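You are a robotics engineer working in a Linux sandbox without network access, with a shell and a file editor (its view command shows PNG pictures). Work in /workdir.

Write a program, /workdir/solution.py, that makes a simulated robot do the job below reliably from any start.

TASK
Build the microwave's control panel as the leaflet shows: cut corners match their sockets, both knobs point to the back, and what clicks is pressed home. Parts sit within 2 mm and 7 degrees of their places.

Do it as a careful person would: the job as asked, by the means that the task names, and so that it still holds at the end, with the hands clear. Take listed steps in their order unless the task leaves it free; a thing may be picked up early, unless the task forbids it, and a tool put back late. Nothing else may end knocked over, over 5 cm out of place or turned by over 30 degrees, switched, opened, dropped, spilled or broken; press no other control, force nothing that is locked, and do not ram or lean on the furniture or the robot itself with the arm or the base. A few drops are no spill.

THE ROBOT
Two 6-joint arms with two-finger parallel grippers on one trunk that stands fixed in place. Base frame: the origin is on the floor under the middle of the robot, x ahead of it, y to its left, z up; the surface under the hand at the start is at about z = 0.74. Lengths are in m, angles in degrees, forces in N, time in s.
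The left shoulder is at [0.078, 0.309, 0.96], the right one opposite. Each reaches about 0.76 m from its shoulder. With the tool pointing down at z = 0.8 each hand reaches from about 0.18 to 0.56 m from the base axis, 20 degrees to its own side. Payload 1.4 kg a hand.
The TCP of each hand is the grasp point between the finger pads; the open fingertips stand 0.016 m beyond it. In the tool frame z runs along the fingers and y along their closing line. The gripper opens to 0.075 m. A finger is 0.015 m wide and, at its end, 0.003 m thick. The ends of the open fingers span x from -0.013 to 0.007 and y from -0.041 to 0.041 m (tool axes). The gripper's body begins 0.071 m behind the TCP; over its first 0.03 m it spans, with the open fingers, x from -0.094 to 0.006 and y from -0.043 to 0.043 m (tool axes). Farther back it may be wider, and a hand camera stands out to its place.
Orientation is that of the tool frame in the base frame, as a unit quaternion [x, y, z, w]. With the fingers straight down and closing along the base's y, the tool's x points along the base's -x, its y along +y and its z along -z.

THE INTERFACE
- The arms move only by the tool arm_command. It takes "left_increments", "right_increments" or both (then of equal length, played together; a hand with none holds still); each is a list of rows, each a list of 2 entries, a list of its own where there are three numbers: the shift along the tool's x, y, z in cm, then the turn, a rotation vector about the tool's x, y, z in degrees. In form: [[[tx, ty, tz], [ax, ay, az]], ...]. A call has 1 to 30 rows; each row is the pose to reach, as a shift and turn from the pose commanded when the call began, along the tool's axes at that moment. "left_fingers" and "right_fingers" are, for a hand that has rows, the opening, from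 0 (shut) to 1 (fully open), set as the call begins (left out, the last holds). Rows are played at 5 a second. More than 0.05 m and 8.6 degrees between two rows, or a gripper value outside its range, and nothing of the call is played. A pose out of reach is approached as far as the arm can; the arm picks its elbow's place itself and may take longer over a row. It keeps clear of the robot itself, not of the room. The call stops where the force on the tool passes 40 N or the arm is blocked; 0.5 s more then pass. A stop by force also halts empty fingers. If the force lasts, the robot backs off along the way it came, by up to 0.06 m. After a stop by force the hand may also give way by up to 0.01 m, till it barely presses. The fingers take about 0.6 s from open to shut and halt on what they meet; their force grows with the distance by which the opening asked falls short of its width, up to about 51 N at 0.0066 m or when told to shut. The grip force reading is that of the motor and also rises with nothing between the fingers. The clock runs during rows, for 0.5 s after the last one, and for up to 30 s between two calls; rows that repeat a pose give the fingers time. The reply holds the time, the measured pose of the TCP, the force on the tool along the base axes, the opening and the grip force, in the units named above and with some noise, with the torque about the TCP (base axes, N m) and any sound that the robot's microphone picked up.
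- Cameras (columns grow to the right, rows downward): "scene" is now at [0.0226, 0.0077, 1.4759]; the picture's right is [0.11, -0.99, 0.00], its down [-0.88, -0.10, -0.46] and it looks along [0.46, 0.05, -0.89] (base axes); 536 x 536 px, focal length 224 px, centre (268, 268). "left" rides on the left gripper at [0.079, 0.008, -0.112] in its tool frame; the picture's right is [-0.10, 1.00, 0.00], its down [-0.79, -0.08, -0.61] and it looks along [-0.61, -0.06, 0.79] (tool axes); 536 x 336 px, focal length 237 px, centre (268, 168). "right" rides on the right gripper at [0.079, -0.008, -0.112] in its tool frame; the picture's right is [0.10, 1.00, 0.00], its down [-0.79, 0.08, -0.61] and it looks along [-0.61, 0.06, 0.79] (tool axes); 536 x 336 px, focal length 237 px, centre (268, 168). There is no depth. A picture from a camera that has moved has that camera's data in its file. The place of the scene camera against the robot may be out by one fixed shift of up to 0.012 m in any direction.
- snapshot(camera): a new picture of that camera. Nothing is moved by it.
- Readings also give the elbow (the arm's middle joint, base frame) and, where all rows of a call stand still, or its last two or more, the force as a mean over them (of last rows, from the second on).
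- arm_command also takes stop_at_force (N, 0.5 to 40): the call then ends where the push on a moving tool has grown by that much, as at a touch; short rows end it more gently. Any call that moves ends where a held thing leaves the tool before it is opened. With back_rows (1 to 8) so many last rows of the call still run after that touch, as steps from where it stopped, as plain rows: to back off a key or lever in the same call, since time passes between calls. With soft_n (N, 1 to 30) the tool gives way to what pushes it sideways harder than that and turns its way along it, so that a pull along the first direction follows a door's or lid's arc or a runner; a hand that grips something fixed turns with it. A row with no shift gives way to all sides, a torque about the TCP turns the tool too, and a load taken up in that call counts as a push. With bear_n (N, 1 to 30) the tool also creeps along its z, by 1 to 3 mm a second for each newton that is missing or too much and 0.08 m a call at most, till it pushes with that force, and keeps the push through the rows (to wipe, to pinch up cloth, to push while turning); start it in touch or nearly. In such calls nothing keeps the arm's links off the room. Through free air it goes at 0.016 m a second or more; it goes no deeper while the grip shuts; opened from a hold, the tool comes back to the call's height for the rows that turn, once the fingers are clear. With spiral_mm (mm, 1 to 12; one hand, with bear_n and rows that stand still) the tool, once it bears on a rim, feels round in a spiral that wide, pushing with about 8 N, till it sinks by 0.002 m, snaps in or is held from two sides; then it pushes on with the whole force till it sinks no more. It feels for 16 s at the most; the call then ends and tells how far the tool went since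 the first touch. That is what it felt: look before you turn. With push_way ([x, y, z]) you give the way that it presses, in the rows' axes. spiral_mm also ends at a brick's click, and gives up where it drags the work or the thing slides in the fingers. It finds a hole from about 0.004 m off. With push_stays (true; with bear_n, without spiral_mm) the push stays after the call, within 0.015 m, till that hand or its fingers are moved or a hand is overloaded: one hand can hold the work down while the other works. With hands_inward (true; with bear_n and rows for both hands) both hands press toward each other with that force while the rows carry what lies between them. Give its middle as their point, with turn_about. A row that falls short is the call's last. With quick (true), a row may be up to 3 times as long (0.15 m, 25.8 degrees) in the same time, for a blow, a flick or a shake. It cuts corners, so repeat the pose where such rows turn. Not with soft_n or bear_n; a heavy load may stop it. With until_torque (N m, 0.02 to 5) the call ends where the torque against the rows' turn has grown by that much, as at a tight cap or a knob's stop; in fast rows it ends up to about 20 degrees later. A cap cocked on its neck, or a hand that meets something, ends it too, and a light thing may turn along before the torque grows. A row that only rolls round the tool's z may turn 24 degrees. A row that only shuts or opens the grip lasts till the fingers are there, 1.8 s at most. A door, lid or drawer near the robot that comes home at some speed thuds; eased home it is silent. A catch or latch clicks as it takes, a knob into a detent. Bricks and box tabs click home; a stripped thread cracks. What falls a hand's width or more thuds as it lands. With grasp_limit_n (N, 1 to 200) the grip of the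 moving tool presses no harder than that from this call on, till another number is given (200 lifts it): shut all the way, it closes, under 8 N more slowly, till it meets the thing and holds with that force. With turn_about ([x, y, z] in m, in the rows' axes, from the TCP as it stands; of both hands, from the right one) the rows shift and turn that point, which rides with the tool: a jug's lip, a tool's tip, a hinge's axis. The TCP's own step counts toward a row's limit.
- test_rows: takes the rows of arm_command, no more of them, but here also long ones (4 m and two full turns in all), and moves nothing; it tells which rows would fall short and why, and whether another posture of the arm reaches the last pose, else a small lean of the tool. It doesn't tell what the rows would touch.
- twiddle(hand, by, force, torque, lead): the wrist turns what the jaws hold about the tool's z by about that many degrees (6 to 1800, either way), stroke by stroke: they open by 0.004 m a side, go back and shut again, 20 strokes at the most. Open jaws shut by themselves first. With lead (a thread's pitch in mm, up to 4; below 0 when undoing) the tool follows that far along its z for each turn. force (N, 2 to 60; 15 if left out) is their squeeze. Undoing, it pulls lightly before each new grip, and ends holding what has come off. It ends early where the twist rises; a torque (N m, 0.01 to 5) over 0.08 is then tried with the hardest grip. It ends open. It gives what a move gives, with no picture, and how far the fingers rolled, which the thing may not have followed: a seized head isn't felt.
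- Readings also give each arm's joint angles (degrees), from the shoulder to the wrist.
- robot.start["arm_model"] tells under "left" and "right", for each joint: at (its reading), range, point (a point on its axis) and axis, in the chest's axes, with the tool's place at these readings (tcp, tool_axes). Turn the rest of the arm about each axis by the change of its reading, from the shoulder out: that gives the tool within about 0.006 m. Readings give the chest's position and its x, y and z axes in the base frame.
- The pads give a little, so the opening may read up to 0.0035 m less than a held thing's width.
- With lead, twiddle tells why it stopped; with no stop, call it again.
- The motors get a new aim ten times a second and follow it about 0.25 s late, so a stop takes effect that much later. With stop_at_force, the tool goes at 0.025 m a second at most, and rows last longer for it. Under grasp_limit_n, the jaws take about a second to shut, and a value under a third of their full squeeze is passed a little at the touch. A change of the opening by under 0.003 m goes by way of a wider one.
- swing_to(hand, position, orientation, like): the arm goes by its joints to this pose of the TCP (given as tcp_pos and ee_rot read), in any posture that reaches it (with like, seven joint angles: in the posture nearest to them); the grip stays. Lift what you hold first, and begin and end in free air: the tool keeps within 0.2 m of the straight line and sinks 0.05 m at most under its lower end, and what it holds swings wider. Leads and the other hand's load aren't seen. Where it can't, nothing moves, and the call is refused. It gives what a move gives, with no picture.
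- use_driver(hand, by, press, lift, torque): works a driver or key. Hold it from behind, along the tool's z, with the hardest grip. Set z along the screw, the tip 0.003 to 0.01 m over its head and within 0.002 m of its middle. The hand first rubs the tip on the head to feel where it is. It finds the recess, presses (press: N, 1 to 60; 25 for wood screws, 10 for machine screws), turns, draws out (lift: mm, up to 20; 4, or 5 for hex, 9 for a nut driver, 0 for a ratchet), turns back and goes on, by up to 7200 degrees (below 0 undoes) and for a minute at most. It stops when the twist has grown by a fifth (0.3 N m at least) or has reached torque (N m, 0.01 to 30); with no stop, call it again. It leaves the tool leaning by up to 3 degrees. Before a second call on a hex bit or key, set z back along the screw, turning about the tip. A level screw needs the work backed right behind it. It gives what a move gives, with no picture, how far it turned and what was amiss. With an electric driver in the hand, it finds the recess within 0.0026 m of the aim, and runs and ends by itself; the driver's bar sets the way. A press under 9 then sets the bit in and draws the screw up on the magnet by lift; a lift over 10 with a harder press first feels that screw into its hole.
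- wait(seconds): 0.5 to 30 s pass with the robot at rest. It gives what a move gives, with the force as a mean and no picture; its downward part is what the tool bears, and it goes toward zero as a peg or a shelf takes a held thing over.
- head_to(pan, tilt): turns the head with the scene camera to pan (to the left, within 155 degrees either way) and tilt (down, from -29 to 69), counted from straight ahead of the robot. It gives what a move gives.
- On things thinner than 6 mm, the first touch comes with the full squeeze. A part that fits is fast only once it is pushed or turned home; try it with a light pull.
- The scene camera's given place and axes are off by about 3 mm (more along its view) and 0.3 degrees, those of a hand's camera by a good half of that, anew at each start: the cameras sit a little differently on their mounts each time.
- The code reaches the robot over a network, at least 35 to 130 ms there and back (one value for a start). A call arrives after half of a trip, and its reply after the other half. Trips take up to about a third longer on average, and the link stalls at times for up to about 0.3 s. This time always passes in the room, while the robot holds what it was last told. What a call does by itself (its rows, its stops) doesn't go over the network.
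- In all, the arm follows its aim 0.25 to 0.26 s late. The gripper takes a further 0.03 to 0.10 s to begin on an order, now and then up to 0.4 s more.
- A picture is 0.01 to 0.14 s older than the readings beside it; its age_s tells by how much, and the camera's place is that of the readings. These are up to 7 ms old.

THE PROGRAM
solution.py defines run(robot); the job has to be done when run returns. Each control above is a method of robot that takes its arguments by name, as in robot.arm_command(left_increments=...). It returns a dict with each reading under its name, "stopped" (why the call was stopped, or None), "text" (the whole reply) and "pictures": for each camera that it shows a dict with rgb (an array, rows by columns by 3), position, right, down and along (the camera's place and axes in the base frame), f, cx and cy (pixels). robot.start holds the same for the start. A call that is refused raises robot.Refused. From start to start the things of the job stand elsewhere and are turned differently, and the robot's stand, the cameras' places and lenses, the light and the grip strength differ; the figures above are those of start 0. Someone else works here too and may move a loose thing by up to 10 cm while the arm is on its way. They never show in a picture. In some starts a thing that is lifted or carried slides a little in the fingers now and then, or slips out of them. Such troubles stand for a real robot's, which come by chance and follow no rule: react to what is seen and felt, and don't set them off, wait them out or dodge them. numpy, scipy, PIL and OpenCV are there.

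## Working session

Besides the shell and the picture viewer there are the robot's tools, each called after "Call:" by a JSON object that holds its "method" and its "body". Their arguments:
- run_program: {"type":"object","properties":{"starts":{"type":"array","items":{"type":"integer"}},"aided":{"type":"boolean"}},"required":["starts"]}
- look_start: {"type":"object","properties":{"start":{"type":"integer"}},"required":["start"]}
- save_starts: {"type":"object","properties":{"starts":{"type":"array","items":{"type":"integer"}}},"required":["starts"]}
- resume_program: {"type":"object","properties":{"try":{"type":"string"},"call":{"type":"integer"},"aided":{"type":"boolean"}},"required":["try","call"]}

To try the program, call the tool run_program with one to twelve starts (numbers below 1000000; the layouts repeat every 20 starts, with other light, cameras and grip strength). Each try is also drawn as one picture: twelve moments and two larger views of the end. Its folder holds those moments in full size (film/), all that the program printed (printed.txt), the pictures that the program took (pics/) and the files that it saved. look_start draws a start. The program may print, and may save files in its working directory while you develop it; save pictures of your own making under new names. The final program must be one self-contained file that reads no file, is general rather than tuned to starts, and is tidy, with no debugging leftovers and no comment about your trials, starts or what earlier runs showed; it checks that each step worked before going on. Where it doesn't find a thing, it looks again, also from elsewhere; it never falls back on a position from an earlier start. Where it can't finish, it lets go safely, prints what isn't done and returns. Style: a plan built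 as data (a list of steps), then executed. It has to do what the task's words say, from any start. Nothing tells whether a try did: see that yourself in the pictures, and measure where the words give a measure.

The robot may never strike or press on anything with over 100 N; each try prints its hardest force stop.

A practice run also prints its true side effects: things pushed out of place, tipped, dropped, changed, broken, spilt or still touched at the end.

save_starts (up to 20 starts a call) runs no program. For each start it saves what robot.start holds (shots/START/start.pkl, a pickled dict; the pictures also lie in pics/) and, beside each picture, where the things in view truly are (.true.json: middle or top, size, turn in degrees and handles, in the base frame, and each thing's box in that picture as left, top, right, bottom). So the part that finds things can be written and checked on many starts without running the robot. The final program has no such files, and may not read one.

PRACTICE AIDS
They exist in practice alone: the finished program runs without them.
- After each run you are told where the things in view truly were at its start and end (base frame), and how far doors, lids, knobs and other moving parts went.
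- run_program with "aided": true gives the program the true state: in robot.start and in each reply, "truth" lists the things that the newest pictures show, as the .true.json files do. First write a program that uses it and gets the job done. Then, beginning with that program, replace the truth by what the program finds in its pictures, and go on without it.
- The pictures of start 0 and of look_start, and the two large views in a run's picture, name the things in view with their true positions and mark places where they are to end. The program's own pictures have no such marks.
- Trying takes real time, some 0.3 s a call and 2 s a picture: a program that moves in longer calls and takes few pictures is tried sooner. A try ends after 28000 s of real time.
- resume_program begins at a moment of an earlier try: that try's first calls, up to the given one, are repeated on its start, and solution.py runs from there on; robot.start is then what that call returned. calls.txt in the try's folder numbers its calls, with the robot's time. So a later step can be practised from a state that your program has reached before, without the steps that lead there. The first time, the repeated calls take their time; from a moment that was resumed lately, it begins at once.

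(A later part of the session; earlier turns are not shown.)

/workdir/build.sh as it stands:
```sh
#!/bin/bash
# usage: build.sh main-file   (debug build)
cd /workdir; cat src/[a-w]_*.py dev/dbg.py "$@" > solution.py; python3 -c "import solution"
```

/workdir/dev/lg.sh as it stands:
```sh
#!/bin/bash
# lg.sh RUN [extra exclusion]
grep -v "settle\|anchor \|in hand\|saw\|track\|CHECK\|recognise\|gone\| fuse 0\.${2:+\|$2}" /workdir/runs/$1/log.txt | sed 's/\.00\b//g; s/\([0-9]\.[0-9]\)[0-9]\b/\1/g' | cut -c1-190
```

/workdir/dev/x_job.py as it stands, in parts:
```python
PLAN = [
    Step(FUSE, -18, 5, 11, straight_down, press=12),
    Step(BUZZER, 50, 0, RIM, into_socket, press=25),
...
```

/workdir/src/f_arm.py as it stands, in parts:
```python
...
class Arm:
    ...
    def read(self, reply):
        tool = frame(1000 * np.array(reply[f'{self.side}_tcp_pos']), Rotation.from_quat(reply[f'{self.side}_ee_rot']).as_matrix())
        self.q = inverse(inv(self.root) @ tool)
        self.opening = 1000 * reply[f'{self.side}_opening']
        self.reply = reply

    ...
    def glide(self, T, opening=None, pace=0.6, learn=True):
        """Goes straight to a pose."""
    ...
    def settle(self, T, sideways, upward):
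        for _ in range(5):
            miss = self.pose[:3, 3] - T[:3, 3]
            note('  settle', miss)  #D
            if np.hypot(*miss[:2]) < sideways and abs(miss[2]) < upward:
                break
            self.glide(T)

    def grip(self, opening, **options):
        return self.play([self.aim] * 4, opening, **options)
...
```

View /tmp/z.png

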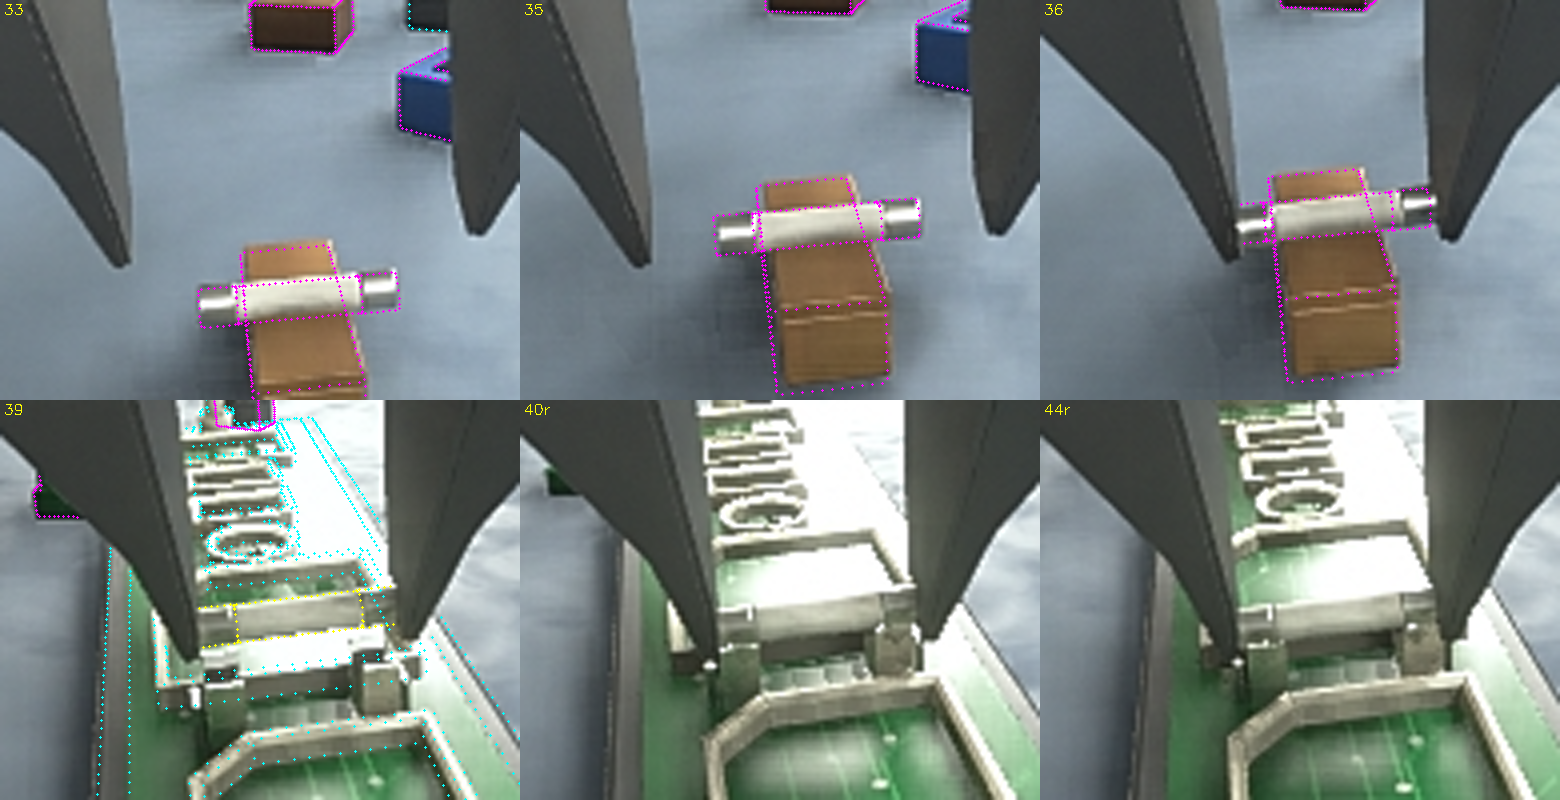

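```bash
cd /workdir && cat > dev/moves.py <<'E'
import sys,pickle,numpy as np
np.set_printoptions(precision=2,suppress=True,linewidth=200,sign=' ',floatmode='fixed')
def load(run):
    out=[]; f=open(f'/workdir/runs/{run}/moves.pk','rb')
    while True:
        try: out.append(pickle.load(f))
        except EOFError: return out
if __name__=='__main__':
    for m in load(sys.argv[1]):
        q0,a0,sag,fr,j0=m['before']
        print(m['call'],len(m['aims']),'step',m['goal']-j0,'moved',m['q']-q0,'lag',m['aims'][-1]-m['q'])
    print(sag,fr)
E
python3 dev/moves.py 020_start0
```

```text
73 6 step [-13.06  -1.45   1.40   0.36   0.10   0.12] moved [-13.18  -1.47   1.05   1.16  -0.01   0.08] lag [-0.17 -0.52  0.42  0.11 -0.16  0.02]
75 22 step [-24.03  42.73 -14.56 -21.10  29.06  71.85] moved [-24.02  43.22 -15.24 -20.76  28.80  71.77] lag [-0.26  0.60 -0.19 -0.49  0.41  0.23]
77 5 step [-0.42  2.71  2.84 -5.53  0.29  0.38] moved [-0.31  3.01  3.11 -5.45  0.04  0.29] lag [-0.19  0.60  0.28 -0.35  0.50  0.22]
78 3 step [-0.10 -0.29 -0.29 -0.08  0.25  0.08] moved [-0.14 -0.25 -0.00 -0.38  0.22  0.00] lag [-0.08 -0.97 -1.01  0.04  0.37  0.22]
80 3 step [ 0.11  1.64  0.01 -1.32  0.12  0.74] moved [ 0.34  1.83 -0.70 -1.24  0.37  0.62] lag [ 0.20  0.61 -0.31 -0.42  0.10  0.29]
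81 2 step [-0.02 -0.15  0.70 -0.13 -0.26  0.12] moved [-0.00 -0.14  0.92 -0.41 -0.32  0.05] lag [ 0.20 -1.00  0.17 -0.06 -0.40  0.24]
82 2 step [-0.01 -0.05 -0.24  0.30 -0.01  0.07] moved [-0.00 -0.05 -0.75  0.77  0.01 -0.11] lag [ 0.20 -0.95 -0.36  0.11 -0.41  0.35]
83 2 step [-0.01 -0.00  0.54 -0.43 -0.02  0.19] moved [ 0.07 -0.16  0.68 -0.66 -0.00  0.03] lag [ 0.13 -0.80  0.28 -0.16 -0.41  0.33]
85 2 step [-0.18  0.22  0.04 -0.07 -0.01  0.20] moved [-0.36  0.12  0.24 -0.17 -0.26  0.07] lag [-0.16  0.83  0.04  0.01 -0.15  0.26]
89 5 step [-0.00 -2.79 -1.36  4.15 -0.00 -0.00] moved [-0.23 -2.81 -1.94  4.84  0.01 -0.04] lag [-0.04 -0.95 -0.17 -0.23 -0.26  0.10]
93 14 step [-40.22  18.92 -36.74  12.18  -1.72 -10.84] moved [-40.32  18.91 -36.53  12.12  -1.88 -10.93] lag [-0.10  0.79 -0.95 -0.21 -0.25 -0.44]
95 3 step [ 0.17  0.60  1.44 -2.14  0.59  0.18] moved [ 0.27  0.37  1.67 -2.01  0.49 -0.19] lag [ 0.33  0.99  0.09 -0.39  0.46 -0.25]
96 2 step [ 0.14  0.23 -0.25 -0.14  0.16  0.37] moved [ 0.11  0.33 -0.09 -1.11  0.22  0.21] lag [ 0.27  0.74 -1.01  0.67  0.30  0.44]
97 3 step [ 0.03 -0.10 -0.13  1.04 -0.06  0.21] moved [ 0.02 -0.25 -0.16  0.96  0.07  0.06] lag [ 0.25 -0.79 -0.90  0.62  0.23  0.38]
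101 3 step [ 0.01 -0.72 -0.92  1.64  0.00  0.01] moved [ 0.02 -0.06 -1.06  1.90  0.10 -0.05] lag [-0.10 -1.56 -0.74  0.39 -0.15  0.28]
102 3 step [-0.18 -0.92  1.77 -2.19 -0.59 -0.67] moved [-0.15 -0.64  0.95 -1.48 -0.51 -0.64] lag [-0.13 -1.14  1.02 -0.85 -0.42 -0.50]
106 3 step [ 0.01 -0.73 -0.91  1.64  0.00  0.01] moved [-0.10 -0.66 -1.20  2.11  0.02  0.04] lag [-0.05 -1.07 -0.45  0.03 -0.02 -0.00]
107 3 step [-0.22  1.01 -0.72 -0.73 -0.51 -0.35] moved [-0.32  0.45 -0.83 -1.08 -0.66 -0.50] lag [-0.06  1.37 -0.66  0.03 -0.24 -0.33]
108 3 step [ 0.08  0.60  0.11  0.35  0.12  0.13] moved [ 0.31  0.33  1.04  0.09  0.30 -0.22] lag [ 0.25  1.25 -0.49  0.80  0.23 -0.10]
109 2 step [-0.02  0.27 -0.93  0.29 -0.12  0.36] moved [ 0.04  0.53 -0.92  0.70 -0.12  0.46] lag [ 0.21  0.82 -0.89  0.21 -0.40  0.26]
110 2 step [-0.06 -0.26 -0.01 -0.41 -0.05 -0.06] moved [-0.30 -0.22  0.04 -0.53 -0.20  0.06] lag [-0.09 -0.89 -0.93 -0.14 -0.20  0.20]
114 3 step [ 0.01 -0.71 -0.94  1.65  0.00  0.01] moved [-0.07 -0.05 -1.76  2.34 -0.28 -0.00] lag [ 0.22 -1.54 -0.03 -0.13 -0.24 -0.08]
118 3 step [ 0.01 -0.68 -0.98  1.67  0.00  0.01] moved [ 0.07 -0.34 -2.19  2.80  0.08  0.04] lag [-0.20 -1.22  0.36 -0.58 -0.06 -0.04]
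[ 0.12  0.07 -0.31  0.16 -0.04 -0.06] [ 0.29  0.92  0.55  0.36  0.36  0.38]
```

```bash
cd /workdir && for r in 011 012 013 014 015; do echo "== $r"; awk '/^def run/{f=1} f' runs/${r}_start0/solution.py | cut -c1-200 | head -34; done | head -150
```

```text
== 011
def run(robot):
    bench = resumed(robot, '009_start0/ck0070.pk')
    terrain = Terrain(bench.board, [(t.kind.shape, t.pose) for t in bench.things])
    rng = np.random.default_rng(0)
    for arm, x, heading, pitch in ((bench.arms[0], -74, 0, 16), (bench.arms[1], 50, 90, 35)):
        T0 = frame(apply(bench.board, [x, 0, 50]), pointing(heading, pitch))
        rows = [[(s[:3] / 10).tolist(), s[3:].tolist()] for s in gap(forward(arm.aim), forward(np.linspace(arm.joints, arm.joints_at(T0), 4)[1:]))]
        r = robot.test_rows(**{f'{arm.side}_increments': rows}); note('test', {k: v for k, v in r.items() if k != 'pictures'})
        rows = [[(s[:3] / 10).tolist(), s[3:].tolist()] for s in gap(forward(arm.aim), inv(arm.footing(arm.errors)) @ frame([[200, 300 * arm.outward, 20], [100, 0, 100]], pointing(100, 0)))]
        r = robot.test_rows(**{f'{arm.side}_increments': rows}); note('test', {k: v for k, v in r.items() if k != 'pictures'})
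        travel(arm, raised(T0, 20), terrain)
        note('arrive', arm.leeway(T0), arm.pose[:3, 3] - raised(T0, 20)[:3, 3])
        for k in range(14):
            T = frame(np.r_[rng.normal(0, 1.0, 2), [12, 4, 1.5, -5][k % 4]]) @ T0
            for i in range(4):
                want = arm.joints_at(T) - arm.joints
                arm.glide(T)
                e = arm.pose[:3, 3] - T[:3, 3]
                note(k, i, 'err', e, 'want', want, 'miss', arm.joints_at(T) - arm.joints, 'lag', arm.aim - arm.q)
                if np.linalg.norm(e) < 0.25: break
            note('   fr', arm.friction, 'sag', arm.sag)
        p = arm.pose[:3, 3]
        for i in range(3):
            arm.read(robot.wait(seconds=2)); note('creep', arm.pose[:3, 3] - p)
        park(bench, arm, terrain)
== 012
def run(robot):
    bench = resumed(robot, '009_start0/ck0070.pk')
    terrain = Terrain(bench.board, [(t.kind.shape, t.pose) for t in bench.things])
    arm = bench.arms[0]
    T0 = frame(apply(bench.board, [-74, 0, 90]), pointing(0, 16))
    travel(arm, T0, terrain)
    note(arm.reply['text'])
    log = []
    def rec(tag):
        log.append((tag, arm.aim.copy(), arm.q.copy(), np.array(arm.reply['left_joint angles']), np.array(arm.reply['left_ft_force']), arm.reply['clock']))
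    rec('start')
    for i in range(3):
        arm.read(robot.wait(seconds=1)); rec('wait')
    for j in (0, 1, 2, 3):
        for sgn, n in ((1, 16), (-1, 20)):
            for i in range(n):
                arm.play([arm.aim + sgn * np.eye(6)[j] * (0.06, 0.14, 0.14, 0.1)[j]]); rec(f'j{j}{"+-"[sgn < 0]}')
    for i in range(6):
        arm.play([arm.aim]); rec('still')
    pickle.dump(log, open('ramp.pk', 'wb'))
== 013
def run(robot):
    bench = resumed(robot, '009_start0/ck0070.pk')
    terrain = Terrain(bench.board, [(t.kind.shape, t.pose) for t in bench.things])
    arm = bench.arms[0]
    T0 = frame(apply(bench.board, [-74, 0, 90]), pointing(0, 16))
    travel(arm, T0, terrain)
    log = []
    def rec(tag):
        r = robot.wait(seconds=0.5); arm.read(r)
        log.append((tag, arm.aim.copy(), arm.q.copy(), np.array(r['left_joint angles']), np.r_[r['left_ft_force'], r['left_moment']], r['clock']))
    def cart(d, reps=1, ramp=1, **o):
        arm.play([inverse(forward(arm.aim) @ nudge(np.array(d) * (k + 1) / ramp)) for k in range(ramp)] + [inverse(forward(arm.aim) @ nudge(d))] * (reps - 1), **o)
    for tag, size, reps, ramp, o in (('tiny', 0.001, 1, 1, {}), ('0.05', 0.05, 1, 1, {}), ('0.2', 0.2, 1, 1, {}), ('0.5', 0.5, 1, 1, {}), ('0.5x4', 0.5, 4, 1, {}), ('0.5 ramp8', 0.5, 1, 8, {}),
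                           ('0.5 stop', 0.5, 1, 1, dict(stop_at_force=35)), ('0.5 soft', 0.5, 1, 1, dict(soft_n=30)), ('0.5 quick', 0.5, 1, 1, dict(quick=True))):
        for i in range(12):
            cart([0, size * (-1) ** i, 0, 0, 0, 0], reps, ramp, **o); rec(tag)
    pickle.dump(log, open('ramp.pk', 'wb'))
== 014
def run(robot):
    bench = resumed(robot, '009_start0/ck0070.pk')
    terrain = Terrain(bench.board, [(t.kind.shape, t.pose) for t in bench.things])
    arm = bench.arms[0]
    T0 = frame(apply(bench.board, [-74, 0, 90]), pointing(0, 16))
    travel(arm, T0, terrain)
    B = forward(arm.aim)
    log = []
    rng = np.random.default_rng(1)
    def rec(tag):
        r = arm.reply
        log.append((tag, arm.aim.copy(), arm.q.copy(), np.array(r['left_joint angles']), np.r_[r['left_ft_force'], r['left_moment']], r['clock']))
    for tag, hs, o in (('one', [0], {}), ('one+rep', [0, 0, 0], {}), ('five', [20, 15, 10, 5, 0], {}), ('ease', [20, 12, 6, 3, 1.2, 0.4, 0], {}), ('slow', list(range(24, -1, -1)), {}), ('stop', [0], d
        for i in range(12):
            P = frame(np.r_[rng.normal(0, 1.0, 2) * (i > 3), 0]) @ B
            arm.play([inverse(raised(P, 25))]); rec(tag + ' up')
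            arm.play([inverse(raised(P, h)) for h in hs], **o); rec(tag)
    for axis in (2, 0):
        for sgn in (-1, 1):
            for i in range(30):
                arm.play([inverse(frame(np.eye(3)[axis] * sgn * 0.6) @ forward(arm.aim))]); rec(f'ramp{axis}')
    pickle.dump(log, open('ramp.pk', 'wb'))
== 015
def run(robot):
    bench = resumed(robot, '009_start0/ck0070.pk')
    terrain = Terrain(bench.board, [(t.kind.shape, t.pose) for t in bench.things])
    arm = bench.arms[0]
    T0 = frame(apply(bench.board, [-74, 0, 90]), pointing(0, 25))
    travel(arm, T0, terrain)
    def rec(tag):
        r = arm.reply
        note(tag, r['clock'], 'lag', arm.aim - arm.q, 'err', turn(2, -arm.q[0]) @ (forward(arm.q)[:3, 3] - forward(arm.aim)[:3, 3]), np.array(r['left_joint angles']), np.array(r['left_ft_force']))
    def swing(q):
        T = arm.root @ forward(q)
        r = robot.swing_to(hand='left', position=(T[:3, 3] / 1000).tolist(), orientation=Rotation.from_matrix(T[:3, :3]).as_quat().tolist(), like=list(arm.reply['left_joint angles']))
        arm.read(r); arm.aim = q.copy()
    rec('arrived')
    for i in range(3):
        swing(arm.aim); rec('swing same')
    q0 = arm.aim.copy()
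    for amp in (0.3, 2, 7):
        for i in range(8):
            arm.play([arm.aim + np.eye(6)[5] * amp * (-1) ** i]); rec(f'j6 {amp}')
    swing(q0); rec('swing same')
    for i in range(10):
        swing(q0 + np.array([1, 2, 2, 2, 2, 2]) * (i % 2 - 1)); rec('swing')
    for i in range(10):
        arm.play(np.linspace(arm.aim, q0 + np.array([1, 2, 2, 2, 2, 2]) * (i % 2 - 1), 5)[1:]); rec('rows')
    for i in range(24):
        swing(arm.aim - np.eye(6)[3] * 0.1); rec('swing j4')
```

```bash
cd /workdir && sed -i 's/Step(FUSE, -18, 5, 11, straight_down, press=12)/Step(FUSE, -18, 5, 13, straight_down, press=15)/' dev/x_job.py && sed -i 's/                break\n            self.glide(T)/XX/' src/f_arm.py && python3 - <<'E'
s=open('/workdir/src/f_arm.py').read()
s=s.replace("                break\n            self.glide(T)\n","                break\n            self.glide(T, pace=0.2)\n")
open('/workdir/src/f_arm.py','w').write(s)
E
./build.sh dev/x_job.py
```

```text
(no output)
```

Call:
{"method": "resume_program", "body": {"try": "009_start0", "call": 70, "aided": true}}

```text
start 0: the program crashed; ended at 607 s after 363 calls; force stops 0; side effects: cp start is still touched; picture: runs/021_start0/film.png
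truly, at the start (base frame, m): power selector middle [0.571, 0.163, 0.758], turned -176.0 degrees; clockwork timer middle [0.347, 0.347, 0.758], turned -66.0 degrees; stop keycap middle [0.683, 0.011, 0.751], turned 75.0 degrees; start keycap middle [0.553, -0.163, 0.751], turned 163.0 degrees; door plunger middle [0.375, -0.255, 0.756], turned -137.0 degrees; display module middle [0.496, 0.216, 0.749], turned -107.0 degrees; relay middle [0.37, 0.099, 0.748], turned -9.0 degrees; buzzer middle [0.342, 0.18, 0.747], turned -49.0 degrees; line fuse middle [0.502, 0.342, 0.755], turned -62.0 degrees; microswitch middle [0.383, -0.164, 0.748], turned -18.0 degrees; fascia middle [0.618, -0.048, 0.748], turned -90.0 degrees; display bezel middle [0.754, -0.238, 0.746], turned -159.0 degrees; small knob middle [0.278, -0.018, 0.749], turned -98.0 degrees; large knob middle [0.547, -0.353, 0.749], turned -42.0 degrees; grooved block middle [0.502, 0.342, 0.747], turned -62.0 degrees
truly, at the end (base frame, m): power selector middle [0.505, 0.024, 0.774], turned -90.0 degrees; clockwork timer middle [0.505, -0.034, 0.774], turned -90.0 degrees; stop keycap middle [0.683, 0.011, 0.751], turned 75.0 degrees; start keycap middle [0.553, -0.163, 0.751], turned 163.0 degrees; door plunger middle [0.505, -0.146, 0.772], turned -90.0 degrees; display module middle [0.505, 0.094, 0.766], turned -90.0 degrees; relay middle [0.505, 0.054, 0.766], turned -90.0 degrees; buzzer middle [0.505, -0.07, 0.764], turned -142.0 degrees; line fuse middle [0.507, -0.002, 0.769], turned -83.0 degrees; microswitch middle [0.505, -0.118, 0.764], turned 90.0 degrees; microswitch middle [0.505, -0.094, 0.764], turned -90.0 degrees; fascia middle [0.618, -0.048, 0.748], turned -90.0 degrees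; display bezel middle [0.754, -0.238, 0.746], turned -159.0 degrees; small knob middle [0.278, -0.018, 0.749], turned -98.0 degrees; large knob middle [0.547, -0.353, 0.749], turned -42.0 degrees; leaflet middle [0.829, 0.028, 0.873], turned -86.0 degrees
Traceback (most recent call last):
  File "solution.py", line 1702, in run
    fit(bench, step)
    ~~~^^^^^^^^^^^^^
  File "solution.py", line 1679, in fit
    hold = pick(bench, thing, routes.picks(thing.pose))
  File "solution.py", line 1397, in pick
    pose, doubt = follow_up(spread(1.5, 1.5, 0.2, 0.5, 0.5, 1 if kind is FASCIA else 4))
                  ~~~~~~~~~^^^^^^^^^^^^^^^^^^^^^^^^^^^^^^^^^^^^^^^^^^^^^^^^^^^^^^^^^^^^^
  File "solution.py", line 1381, in follow_up
    raise Trouble(f'lost sight of the {kind.name}')
<run_path>.Trouble: lost sight of the start keycap
```

```bash
cd /workdir; dev/lg.sh 021_start0 "gripped\|inspect"
```

```text
c71 v31 PICK fuse [512.8 335.2] 116.2 left cost 0.1 width 32 opening 52 pitch 30 heading -63.7
c90 v36 SEAT 88.8 pitch 29.8 heading -92.9 leeway 28.1 tip 1.4
c93 v37   MISS True [0.4 -1.1 23.6 -0.2 -0.1 0.2] [[e fuse [506 1 789] [786 793] -90 1]]
c93 v37  way [0 0 12 0 0 0] [0 0 -3]
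c98 v38   MISS True [-0.0 0.1 -0.1 0.7 0.1 0.5] [[e fuse [505 0 777] [774 781] -90 1]]
c100 v39   MISS True [2.2 0.8 5.0 -0.5 0.1 -0.1] []
c102 v40   MISS True [0.5 -1.3 4.5 0.1 0.1 -0.0] [[e fuse [507 1 771] [767 774] -90 1]]
c105 v41   AFTER [0.1 -0.1 -1.8 -0.9 -0.1 -0.7] 0.7 [[e fuse [506 -2 770] [765 774] -90 44]]
c106 v41 POKE [508.8 -12.1 27.6] left pitch 23 heading 0
c111 v42 TEXT [heard: snap]
c111 v42   poked [0.2 0.9 -0.3 -0.4 -0 0.1]
c113 v43   AFTER [0.1 -0.3 2.6 -2.8 -0 -0.0] 0.8 [[e fuse [506 -2 766] [760 771] -87 45]]
c114 v43   test right hand would fall short: row 3, 4, 5, 6 (row 3: the arm would meet the other arm; short by 0.129 m and 20.0 degrees; another posture of the arm reaches the last pose)
c115 v43   test right hand would fall short: row 3, 4, 5, 6 (row 3: the arm would meet the other arm; short by 0.134 m and 16.0 degrees; another posture of the arm reaches the last pose)
c116 v43   test right hand would fall short: row 3, 4, 5, 6 (row 3: the arm would meet the other arm; short by 0.123 m and 10.0 degrees; no clear posture reaches the last pose from here; it 
c117 v43   test right hand would fall short: row 3, 4, 5, 6 (row 3: the arm would meet the other arm; short by 0.101 m and 19.0 degrees; another posture of the arm reaches the last pose)
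c118 v43   test right hand would fall short: row 3, 4, 5, 6 (row 3: the arm would meet the other arm; short by 0.111 m and 17.0 degrees; another posture of the arm reaches the last pose)
c119 v43 PICK buzzer [348.7 176.9] -2.5 left cost 0.1 width 16 opening 36 pitch 30 heading 57.4
c131 v48 SEAT -91.1 pitch 30.4 heading -32.0 leeway 31.0 tip 5.7
c134 v49   MISS True [-1.7 0.8 21.3 -0.2 0.3 0.2] [[buzzer [505 -68 784] [777 792] -139 1]]
c134 v49  way [-1.8 -1.8 11.7 -4.4 4.4 0] [2.4 2.4 -3]
c137 v50   MISS True [0.0 0.2 -2.1 -0.1 0.5 -0.4] [[buzzer [503 -68 773] [765 781] -139 5]]
c139 v51   MISS True [14.4 11.7 4.9 2.5 -2.9 -0.7] [[buzzer [516 -84 768] [760 776] -138 6]]
c140 v51  way [1.8 -1.8 11.7 -4.4 -4.4 0] [-2.4 2.4 -3]
c144 v52   MISS True [0.5 0.0 0.7 -0.0 0.3 0.3] [[buzzer [503 -71 776] [767 784] -138 7]]
c145 v52 TEXT [heard: snap]
c146 v53   MISS True [0.4 0.9 -0.0 -0.2 -0.1 0.3] [[buzzer [505 -70 763] [756 770] -138 1]]
c148 v54   MISS True [1.1 1.6 -0.7 0.6 -0.1 -0.7] [[buzzer [505 -70 763] [756 770] -138 0]]
c151 v55   AFTER [0.2 0.5 0.9 -0.2 0.8 -0.1] 0.7 [[buzzer [505 -70 763] [756 770] -138 0]]
c152 v55 PICK relay [375.2 96.0] -7.9 left cost 0.0 width 22 opening 42 pitch 16 heading -7.9
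c169 v60 SEAT -91.1 pitch 17.4 heading -90.3 leeway 27.0 tip 7.2
c172 v61   MISS True [2.0 2.1 22.7 0.9 0.3 0.4] [[relay [507 53 788] [779 797] -89 2]]
c172 v61  way [-2.6 2.6 11.7 4.5 6.2 0] [2.4 -2.4 -3]
c175 v62   MISS True [0.5 -0.4 -0.9 -0.1 0.3 0.0] [[relay [507 56 776] [766 786] -89 6]]
c176 v62 TEXT [heard: snap]
c177 v63   MISS True [0.6 -0.3 -1.0 -0.5 0.4 -0.3] [[relay [505 54 765] [756 774] -90 3]]
c179 v64   MISS True [0.6 -0.4 -1.0 -0.4 0.4 -0.3] [[relay [505 54 765] [756 774] -89 2]]
c182 v65   AFTER [-0.2 -0.2 -0.0 -0.8 0.1 0.1] 0.8 [[relay [505 54 765] [756 773] -90 0]]
c183 v65 PICK display module [503.4 205.4] -109.2 left cost 0.0 width 28 opening 48 pitch 16 heading -109.2
c195 v70 SEAT -91.1 pitch 16.1 heading -90.1 leeway 28.3 tip 5.3
c198 v71   MISS True [-0.0 0.1 20.5 0.4 0.0 0.1] [[module [506 96 787] [778 796] -89 1]]
c198 v71  way [-2.6 -2.6 11.7 -6.1 3.4 0] [2.4 2.4 -3]
c204 v72   MISS True [-0.3 1.2 3.2 0.2 -0.2 0.1] [[module [506 98 782] [769 794] -90 8]]
c205 v72 TEXT [heard: snap]
c206 v73   MISS True [2.2 -0.4 -1.4 0.7 0.0 -0.3] [[module [505 94 765] [756 774] -90 1]]
c207 v73 TEXT [heard: pop]
c208 v74   MISS True [2.3 -0.4 -1.1 0.2 -0.2 -0.2] [[module [505 94 765] [756 775] -90 1]]
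c211 v75   AFTER [0.7 -0.4 0.2 1.7 0.5 -0.2] 0.8 [[module [505 94 766] [757 775] -90 0]]
c212 v75 PICK timer [358.0 343.2] -67.4 left cost 0.1 width 42 opening 62 pitch 30 heading 22.5
c224 v80 SEAT -91.1 pitch 29.3 heading -0.8 leeway 31.0 tip 7.6
c227 v81   MISS True [2.9 -4.6 17.6 0.2 -0.0 -0.4] [[ timer [499 -37 791] [774 809] -90 1]]
c227 v81  way [2.6 -2.6 11.7 -4.0 -4.0 0] [-2.4 2.4 -3]
c233 v82   MISS True [-1.0 -1.5 -0.5 -0.2 0.4 0.1] [[ timer [501 -34 785] [764 806] -90 7]]
c235 v83   MISS True [0.1 -0.8 0.0 -0.0 0.1 0.2] [[ timer [502 -36 785] [765 806] -90 7]]
c237 v84   MISS True [0.2 1.6 0.5 -0.2 0.3 -0.2] [[ timer [505 -34 774] [756 792] -90 1]]
c239 v85   MISS True [0.3 1.3 1.3 0.5 -0.0 -0.1] [[ timer [505 -34 775] [757 792] -90 0]]
c240 v85 TEXT [heard: pop]
c242 v86   AFTER [0.1 1.1 -0.0 -0.0 0.3 0.4] 0.8 [[ timer [505 -34 774] [756 791] -90 0]]
c243 v86 PICK selector [578.7 150.7] -175.9 left cost 0.1 width 30 opening 50 pitch 30 heading -86.0
c256 v91 SEAT -91.1 pitch 29.2 heading -1.3 leeway 49.1 tip 6.1
c259 v92   MISS True [-0.0 -0.0 20.8 -0.2 -0.1 -0.1] [[lector [504 24 795] [777 813] -90 1]]
c259 v92  way [-2.6 -2.6 11.7 -5.0 5.7 0] [2.4 2.4 -3]
c261 v93   MISS True [0.5 -0.6 0.3 -0.1 -0.7 0.3] [[lector [503 24 786] [765 806] -90 8]]
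c263 v94   MISS True [0.3 1.7 0.1 -0.6 -0.1 -0.1] [[lector [505 24 774] [756 791] -91 1]]
c265 v95   MISS True [0.1 1.5 0.4 0.5 0.3 -0.1] [[lector [505 24 774] [756 792] -91 1]]
c266 v95 TEXT [heard: pop, pop]
c268 v96   AFTER [0.2 0.8 0.3 0.2 -0.2 -0.0] 0.8 [[lector [505 24 774] [756 791] -90 0]]
c269 v96 PICK microswitch [488.8 -244.8] 52.2 right cost 0.0 width 20 opening 40 pitch 16 heading 52.2
c274 v97 TROUBLE the microswitch is not where it was
c275 v97 PICK microswitch [384.2 -170.6] 161.8 right cost 0.0 width 12 opening 32 pitch 16 heading 71.8
c287 v102 PUT [370 -160] 30
c291 v103   down [-2.9 0.2 -1.1 -0.1 0.2 -0.2]
c294 v103 PICK microswitch [367.3 -161.2] 29.7 right cost 0.0 width 12 opening 32 pitch 16 heading -60.2
c306 v108 SEAT 88.8 pitch 16.9 heading -1.2 leeway 48.7 tip 5.4
c309 v109   MISS True [0.1 -2.0 23.7 -1.0 0.3 0.1] [[switch [506 -94 788] [779 796] -90 1]]
c309 v109  way [2.6 2.6 11.7 4.2 -7.1 0] [-2.4 -2.4 -3]
c314 v110   MISS True [-1.7 -0.7 -1.5 0.1 0.2 -0.0] [[switch [503 -94 774] [765 784] -90 8]]
c316 v111   MISS True [-0.1 -0.3 -0.6 0.3 -0.1 0.0] [[switch [503 -93 775] [766 785] -90 9]]
c317 v111 TEXT [heard: snap]
c318 v112   MISS True [0.2 -1.0 0.1 0.3 -0.6 -0.4] [[switch [505 -94 764] [756 773] -90 0]]
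c320 v113   MISS True [0.2 -1.4 0.3 -0.7 -0.5 -0.2] [[switch [505 -94 764] [756 773] -90 0]]
c323 v114   AFTER [-0.4 -0.2 0.4 -0.9 2.0 -0.6] 0.8 [[switch [505 -94 764] [756 773] -90 0]]
c371 v128 PICK microswitch [471.3 -330.7] 42.0 right cost 0.0 width 20 opening 40 pitch 16 heading 42.0
c384 v133 SEAT 88.8 pitch 17.6 heading 89.3 leeway 39.3 tip 5.6
c387 v134   MISS True [1.2 -2.1 22.9 -1.0 0.9 0.3] [[switch [507 -119 788] [780 797] 91 2]]
c387 v134  way [-2.6 -2.6 11.7 -4.2 7.1 0] [2.4 2.4 -3]
c391 v135   MISS True [1.1 0.0 -0.4 0.3 -0.0 -0.0] [[switch [507 -121 777] [768 787] 90 6]]
c392 v135 TEXT [heard: snap]
c393 v136   MISS True [1.2 0.3 -1.2 0.4 -0.2 0.5] [[switch [505 -118 764] [756 773] 91 3]]
c395 v137   MISS True [0.9 0.2 -1.0 0.2 -0.3 0.1] [[switch [505 -118 764] [756 773] 91 2]]
c398 v138   AFTER [0.2 0.2 1.3 0.6 -3.1 0.1] 0.8 [[switch [505 -118 764] [756 773] 91 0]]
c399 v138 PICK door plunger [373.7 -264.1] 40.5 right cost 0.0 width 24 opening 44 pitch 16 heading -49.4
c411 v143 SEAT 88.8 pitch 15.7 heading -1.0 leeway 51.5 tip 7.4
c414 v144   MISS True [-0.8 -0.4 22.2 -0.0 0.1 0.4] [[lunger [504 -147 795] [779 810] -90 0]]
c414 v144  way [2.6 2.6 11.7 4.4 -6.2 0] [-2.4 -2.4 -3]
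c416 v145   MISS True [0.8 0.3 -0.1 -0.1 0.3 0.0] [[lunger [502 -145 784] [766 802] -90 8]]
c418 v146   MISS True [-0.3 -1.5 -0.7 -0.3 0.3 0.0] [[lunger [505 -146 771] [756 787] -90 0]]
c420 v147   MISS True [-0.3 -1.2 -0.5 -0.1 0.2 -0.1] [[lunger [505 -146 772] [756 787] -90 1]]
c421 v147 TEXT [heard: pop]
c423 v148   AFTER [-0.4 -0.3 0 -0.7 0.1 -0.1] 0.8 [[lunger [505 -146 772] [756 787] -90 0]]
c424 v148 PICK start keycap [553.4 -173.9] 161.4 right cost 0.1 width 19.8 opening 39.8 pitch 30 heading -18.5
c433 v152 TROUBLE lost sight of the start keycap
```

```bash
cd /workdir && ls -la src dev && cat build.sh && wc -l src/*.py dev/*.py
```

```text
dev:
total 824
drwxr-xr-x 2 agent agent   4096 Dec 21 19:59 .
drwxr-xr-x 8 agent agent   4096 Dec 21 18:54 ..
-rw-r--r-- 1 agent agent   3058 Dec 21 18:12 am.py
-rw-r--r-- 1 agent agent   2076 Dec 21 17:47 arm0.py
-rw-r--r-- 1 agent agent 506028 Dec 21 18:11 ba.pkl
-rw-r--r-- 1 agent agent   3347 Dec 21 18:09 ba.py
-rw-r--r-- 1 agent agent   1197 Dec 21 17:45 base.py
-rw-r--r-- 1 agent agent   1382 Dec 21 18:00 bmodel.py
-rw-r--r-- 1 agent agent   1000 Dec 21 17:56 crop.py
-rw-r--r-- 1 agent agent   3819 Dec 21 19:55 dbg.py
-rw-r--r-- 1 agent agent   1114 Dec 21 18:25 e1.py
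-rw-r--r-- 1 agent agent  67524 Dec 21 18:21 fb18.pkl
-rw-r--r-- 1 agent agent  67410 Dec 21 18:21 fb7.pkl
-rw-r--r-- 1 agent agent  67410 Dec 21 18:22 fb9.pkl
-rw-r--r-- 1 agent agent  13702 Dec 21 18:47 fing.pkl
-rw-r--r-- 1 agent agent   3156 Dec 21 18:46 fing.py
-rw-r--r-- 1 agent agent   1589 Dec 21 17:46 kin.py
-rwxr-xr-x 1 agent agent    225 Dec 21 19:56 lg.sh
-rw-r--r-- 1 agent agent    833 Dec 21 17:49 mont.py
-rw-r--r-- 1 agent agent    498 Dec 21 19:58 moves.py
-rw-r--r-- 1 agent agent   2537 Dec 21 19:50 plansim.py
-rw-r--r-- 1 agent agent   3368 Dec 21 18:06 pmodel.py
-rw-r--r-- 1 agent agent    532 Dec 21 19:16 ramp.py
-rw-r--r-- 1 agent agent   1761 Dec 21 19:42 show.py
-rw-r--r-- 1 agent agent   8938 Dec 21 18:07 vis.py
-rw-r--r-- 1 agent agent   2212 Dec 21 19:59 x_job.py
-rw-r--r-- 1 agent agent   4784 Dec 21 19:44 x_seat.py
-rw-r--r-- 1 agent agent   2266 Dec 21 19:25 x_servo.py
-rw-r--r-- 1 agent agent   2273 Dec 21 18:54 x_survey.py

src:
total 104
drwxr-xr-x 2 agent agent  4096 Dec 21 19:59 .
drwxr-xr-x 8 agent agent  4096 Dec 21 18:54 ..
-rw-r--r-- 1 agent agent  3075 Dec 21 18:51 a_geometry.py
-rw-r--r-- 1 agent agent  3924 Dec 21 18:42 b_shapes.py
-rw-r--r-- 1 agent agent  6309 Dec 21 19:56 c_parts.py
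-rw-r--r-- 1 agent agent  2112 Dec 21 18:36 d_kinematics.py
-rw-r--r-- 1 agent agent  7989 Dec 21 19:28 e_fitting.py
-rw-r--r-- 1 agent agent 10522 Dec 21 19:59 f_arm.py
-rw-r--r-- 1 agent agent 18679 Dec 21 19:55 g_seeing.py
-rw-r--r-- 1 agent agent  4550 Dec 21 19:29 h_planning.py
-rw-r--r-- 1 agent agent  5490 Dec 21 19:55 i_routes.py
-rw-r--r-- 1 agent agent  9988 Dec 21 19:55 j_handling.py
-rw-r--r-- 1 agent agent  6805 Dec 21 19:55 k_seating.py
#!/bin/bash
# usage: build.sh main-file   (debug build)
cd /workdir; cat src/[a-w]_*.py dev/dbg.py "$@" > solution.py; python3 -c "import solution" 
   102 src/a_geometry.py
    80 src/b_shapes.py
   131 src/c_parts.py
    40 src/d_kinematics.py
   152 src/e_fitting.py
   216 src/f_arm.py
   317 src/g_seeing.py
    87 src/h_planning.py
   105 src/i_routes.py
   222 src/j_handling.py
   145 src/k_seating.py
    37 dev/am.py
    40 dev/arm0.py
    59 dev/ba.py
    24 dev/base.py
    17 dev/bmodel.py
    18 dev/crop.py
    54 dev/dbg.py
    20 dev/e1.py
    49 dev/fing.py
    33 dev/kin.py
    14 dev/mont.py
    12 dev/moves.py
    36 dev/plansim.py
    46 dev/pmodel.py
    10 dev/ramp.py
    32 dev/show.py
   174 dev/vis.py
    52 dev/x_job.py
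   103 dev/x_seat.py
    45 dev/x_servo.py
    47 dev/x_survey.py
  2519 total
```

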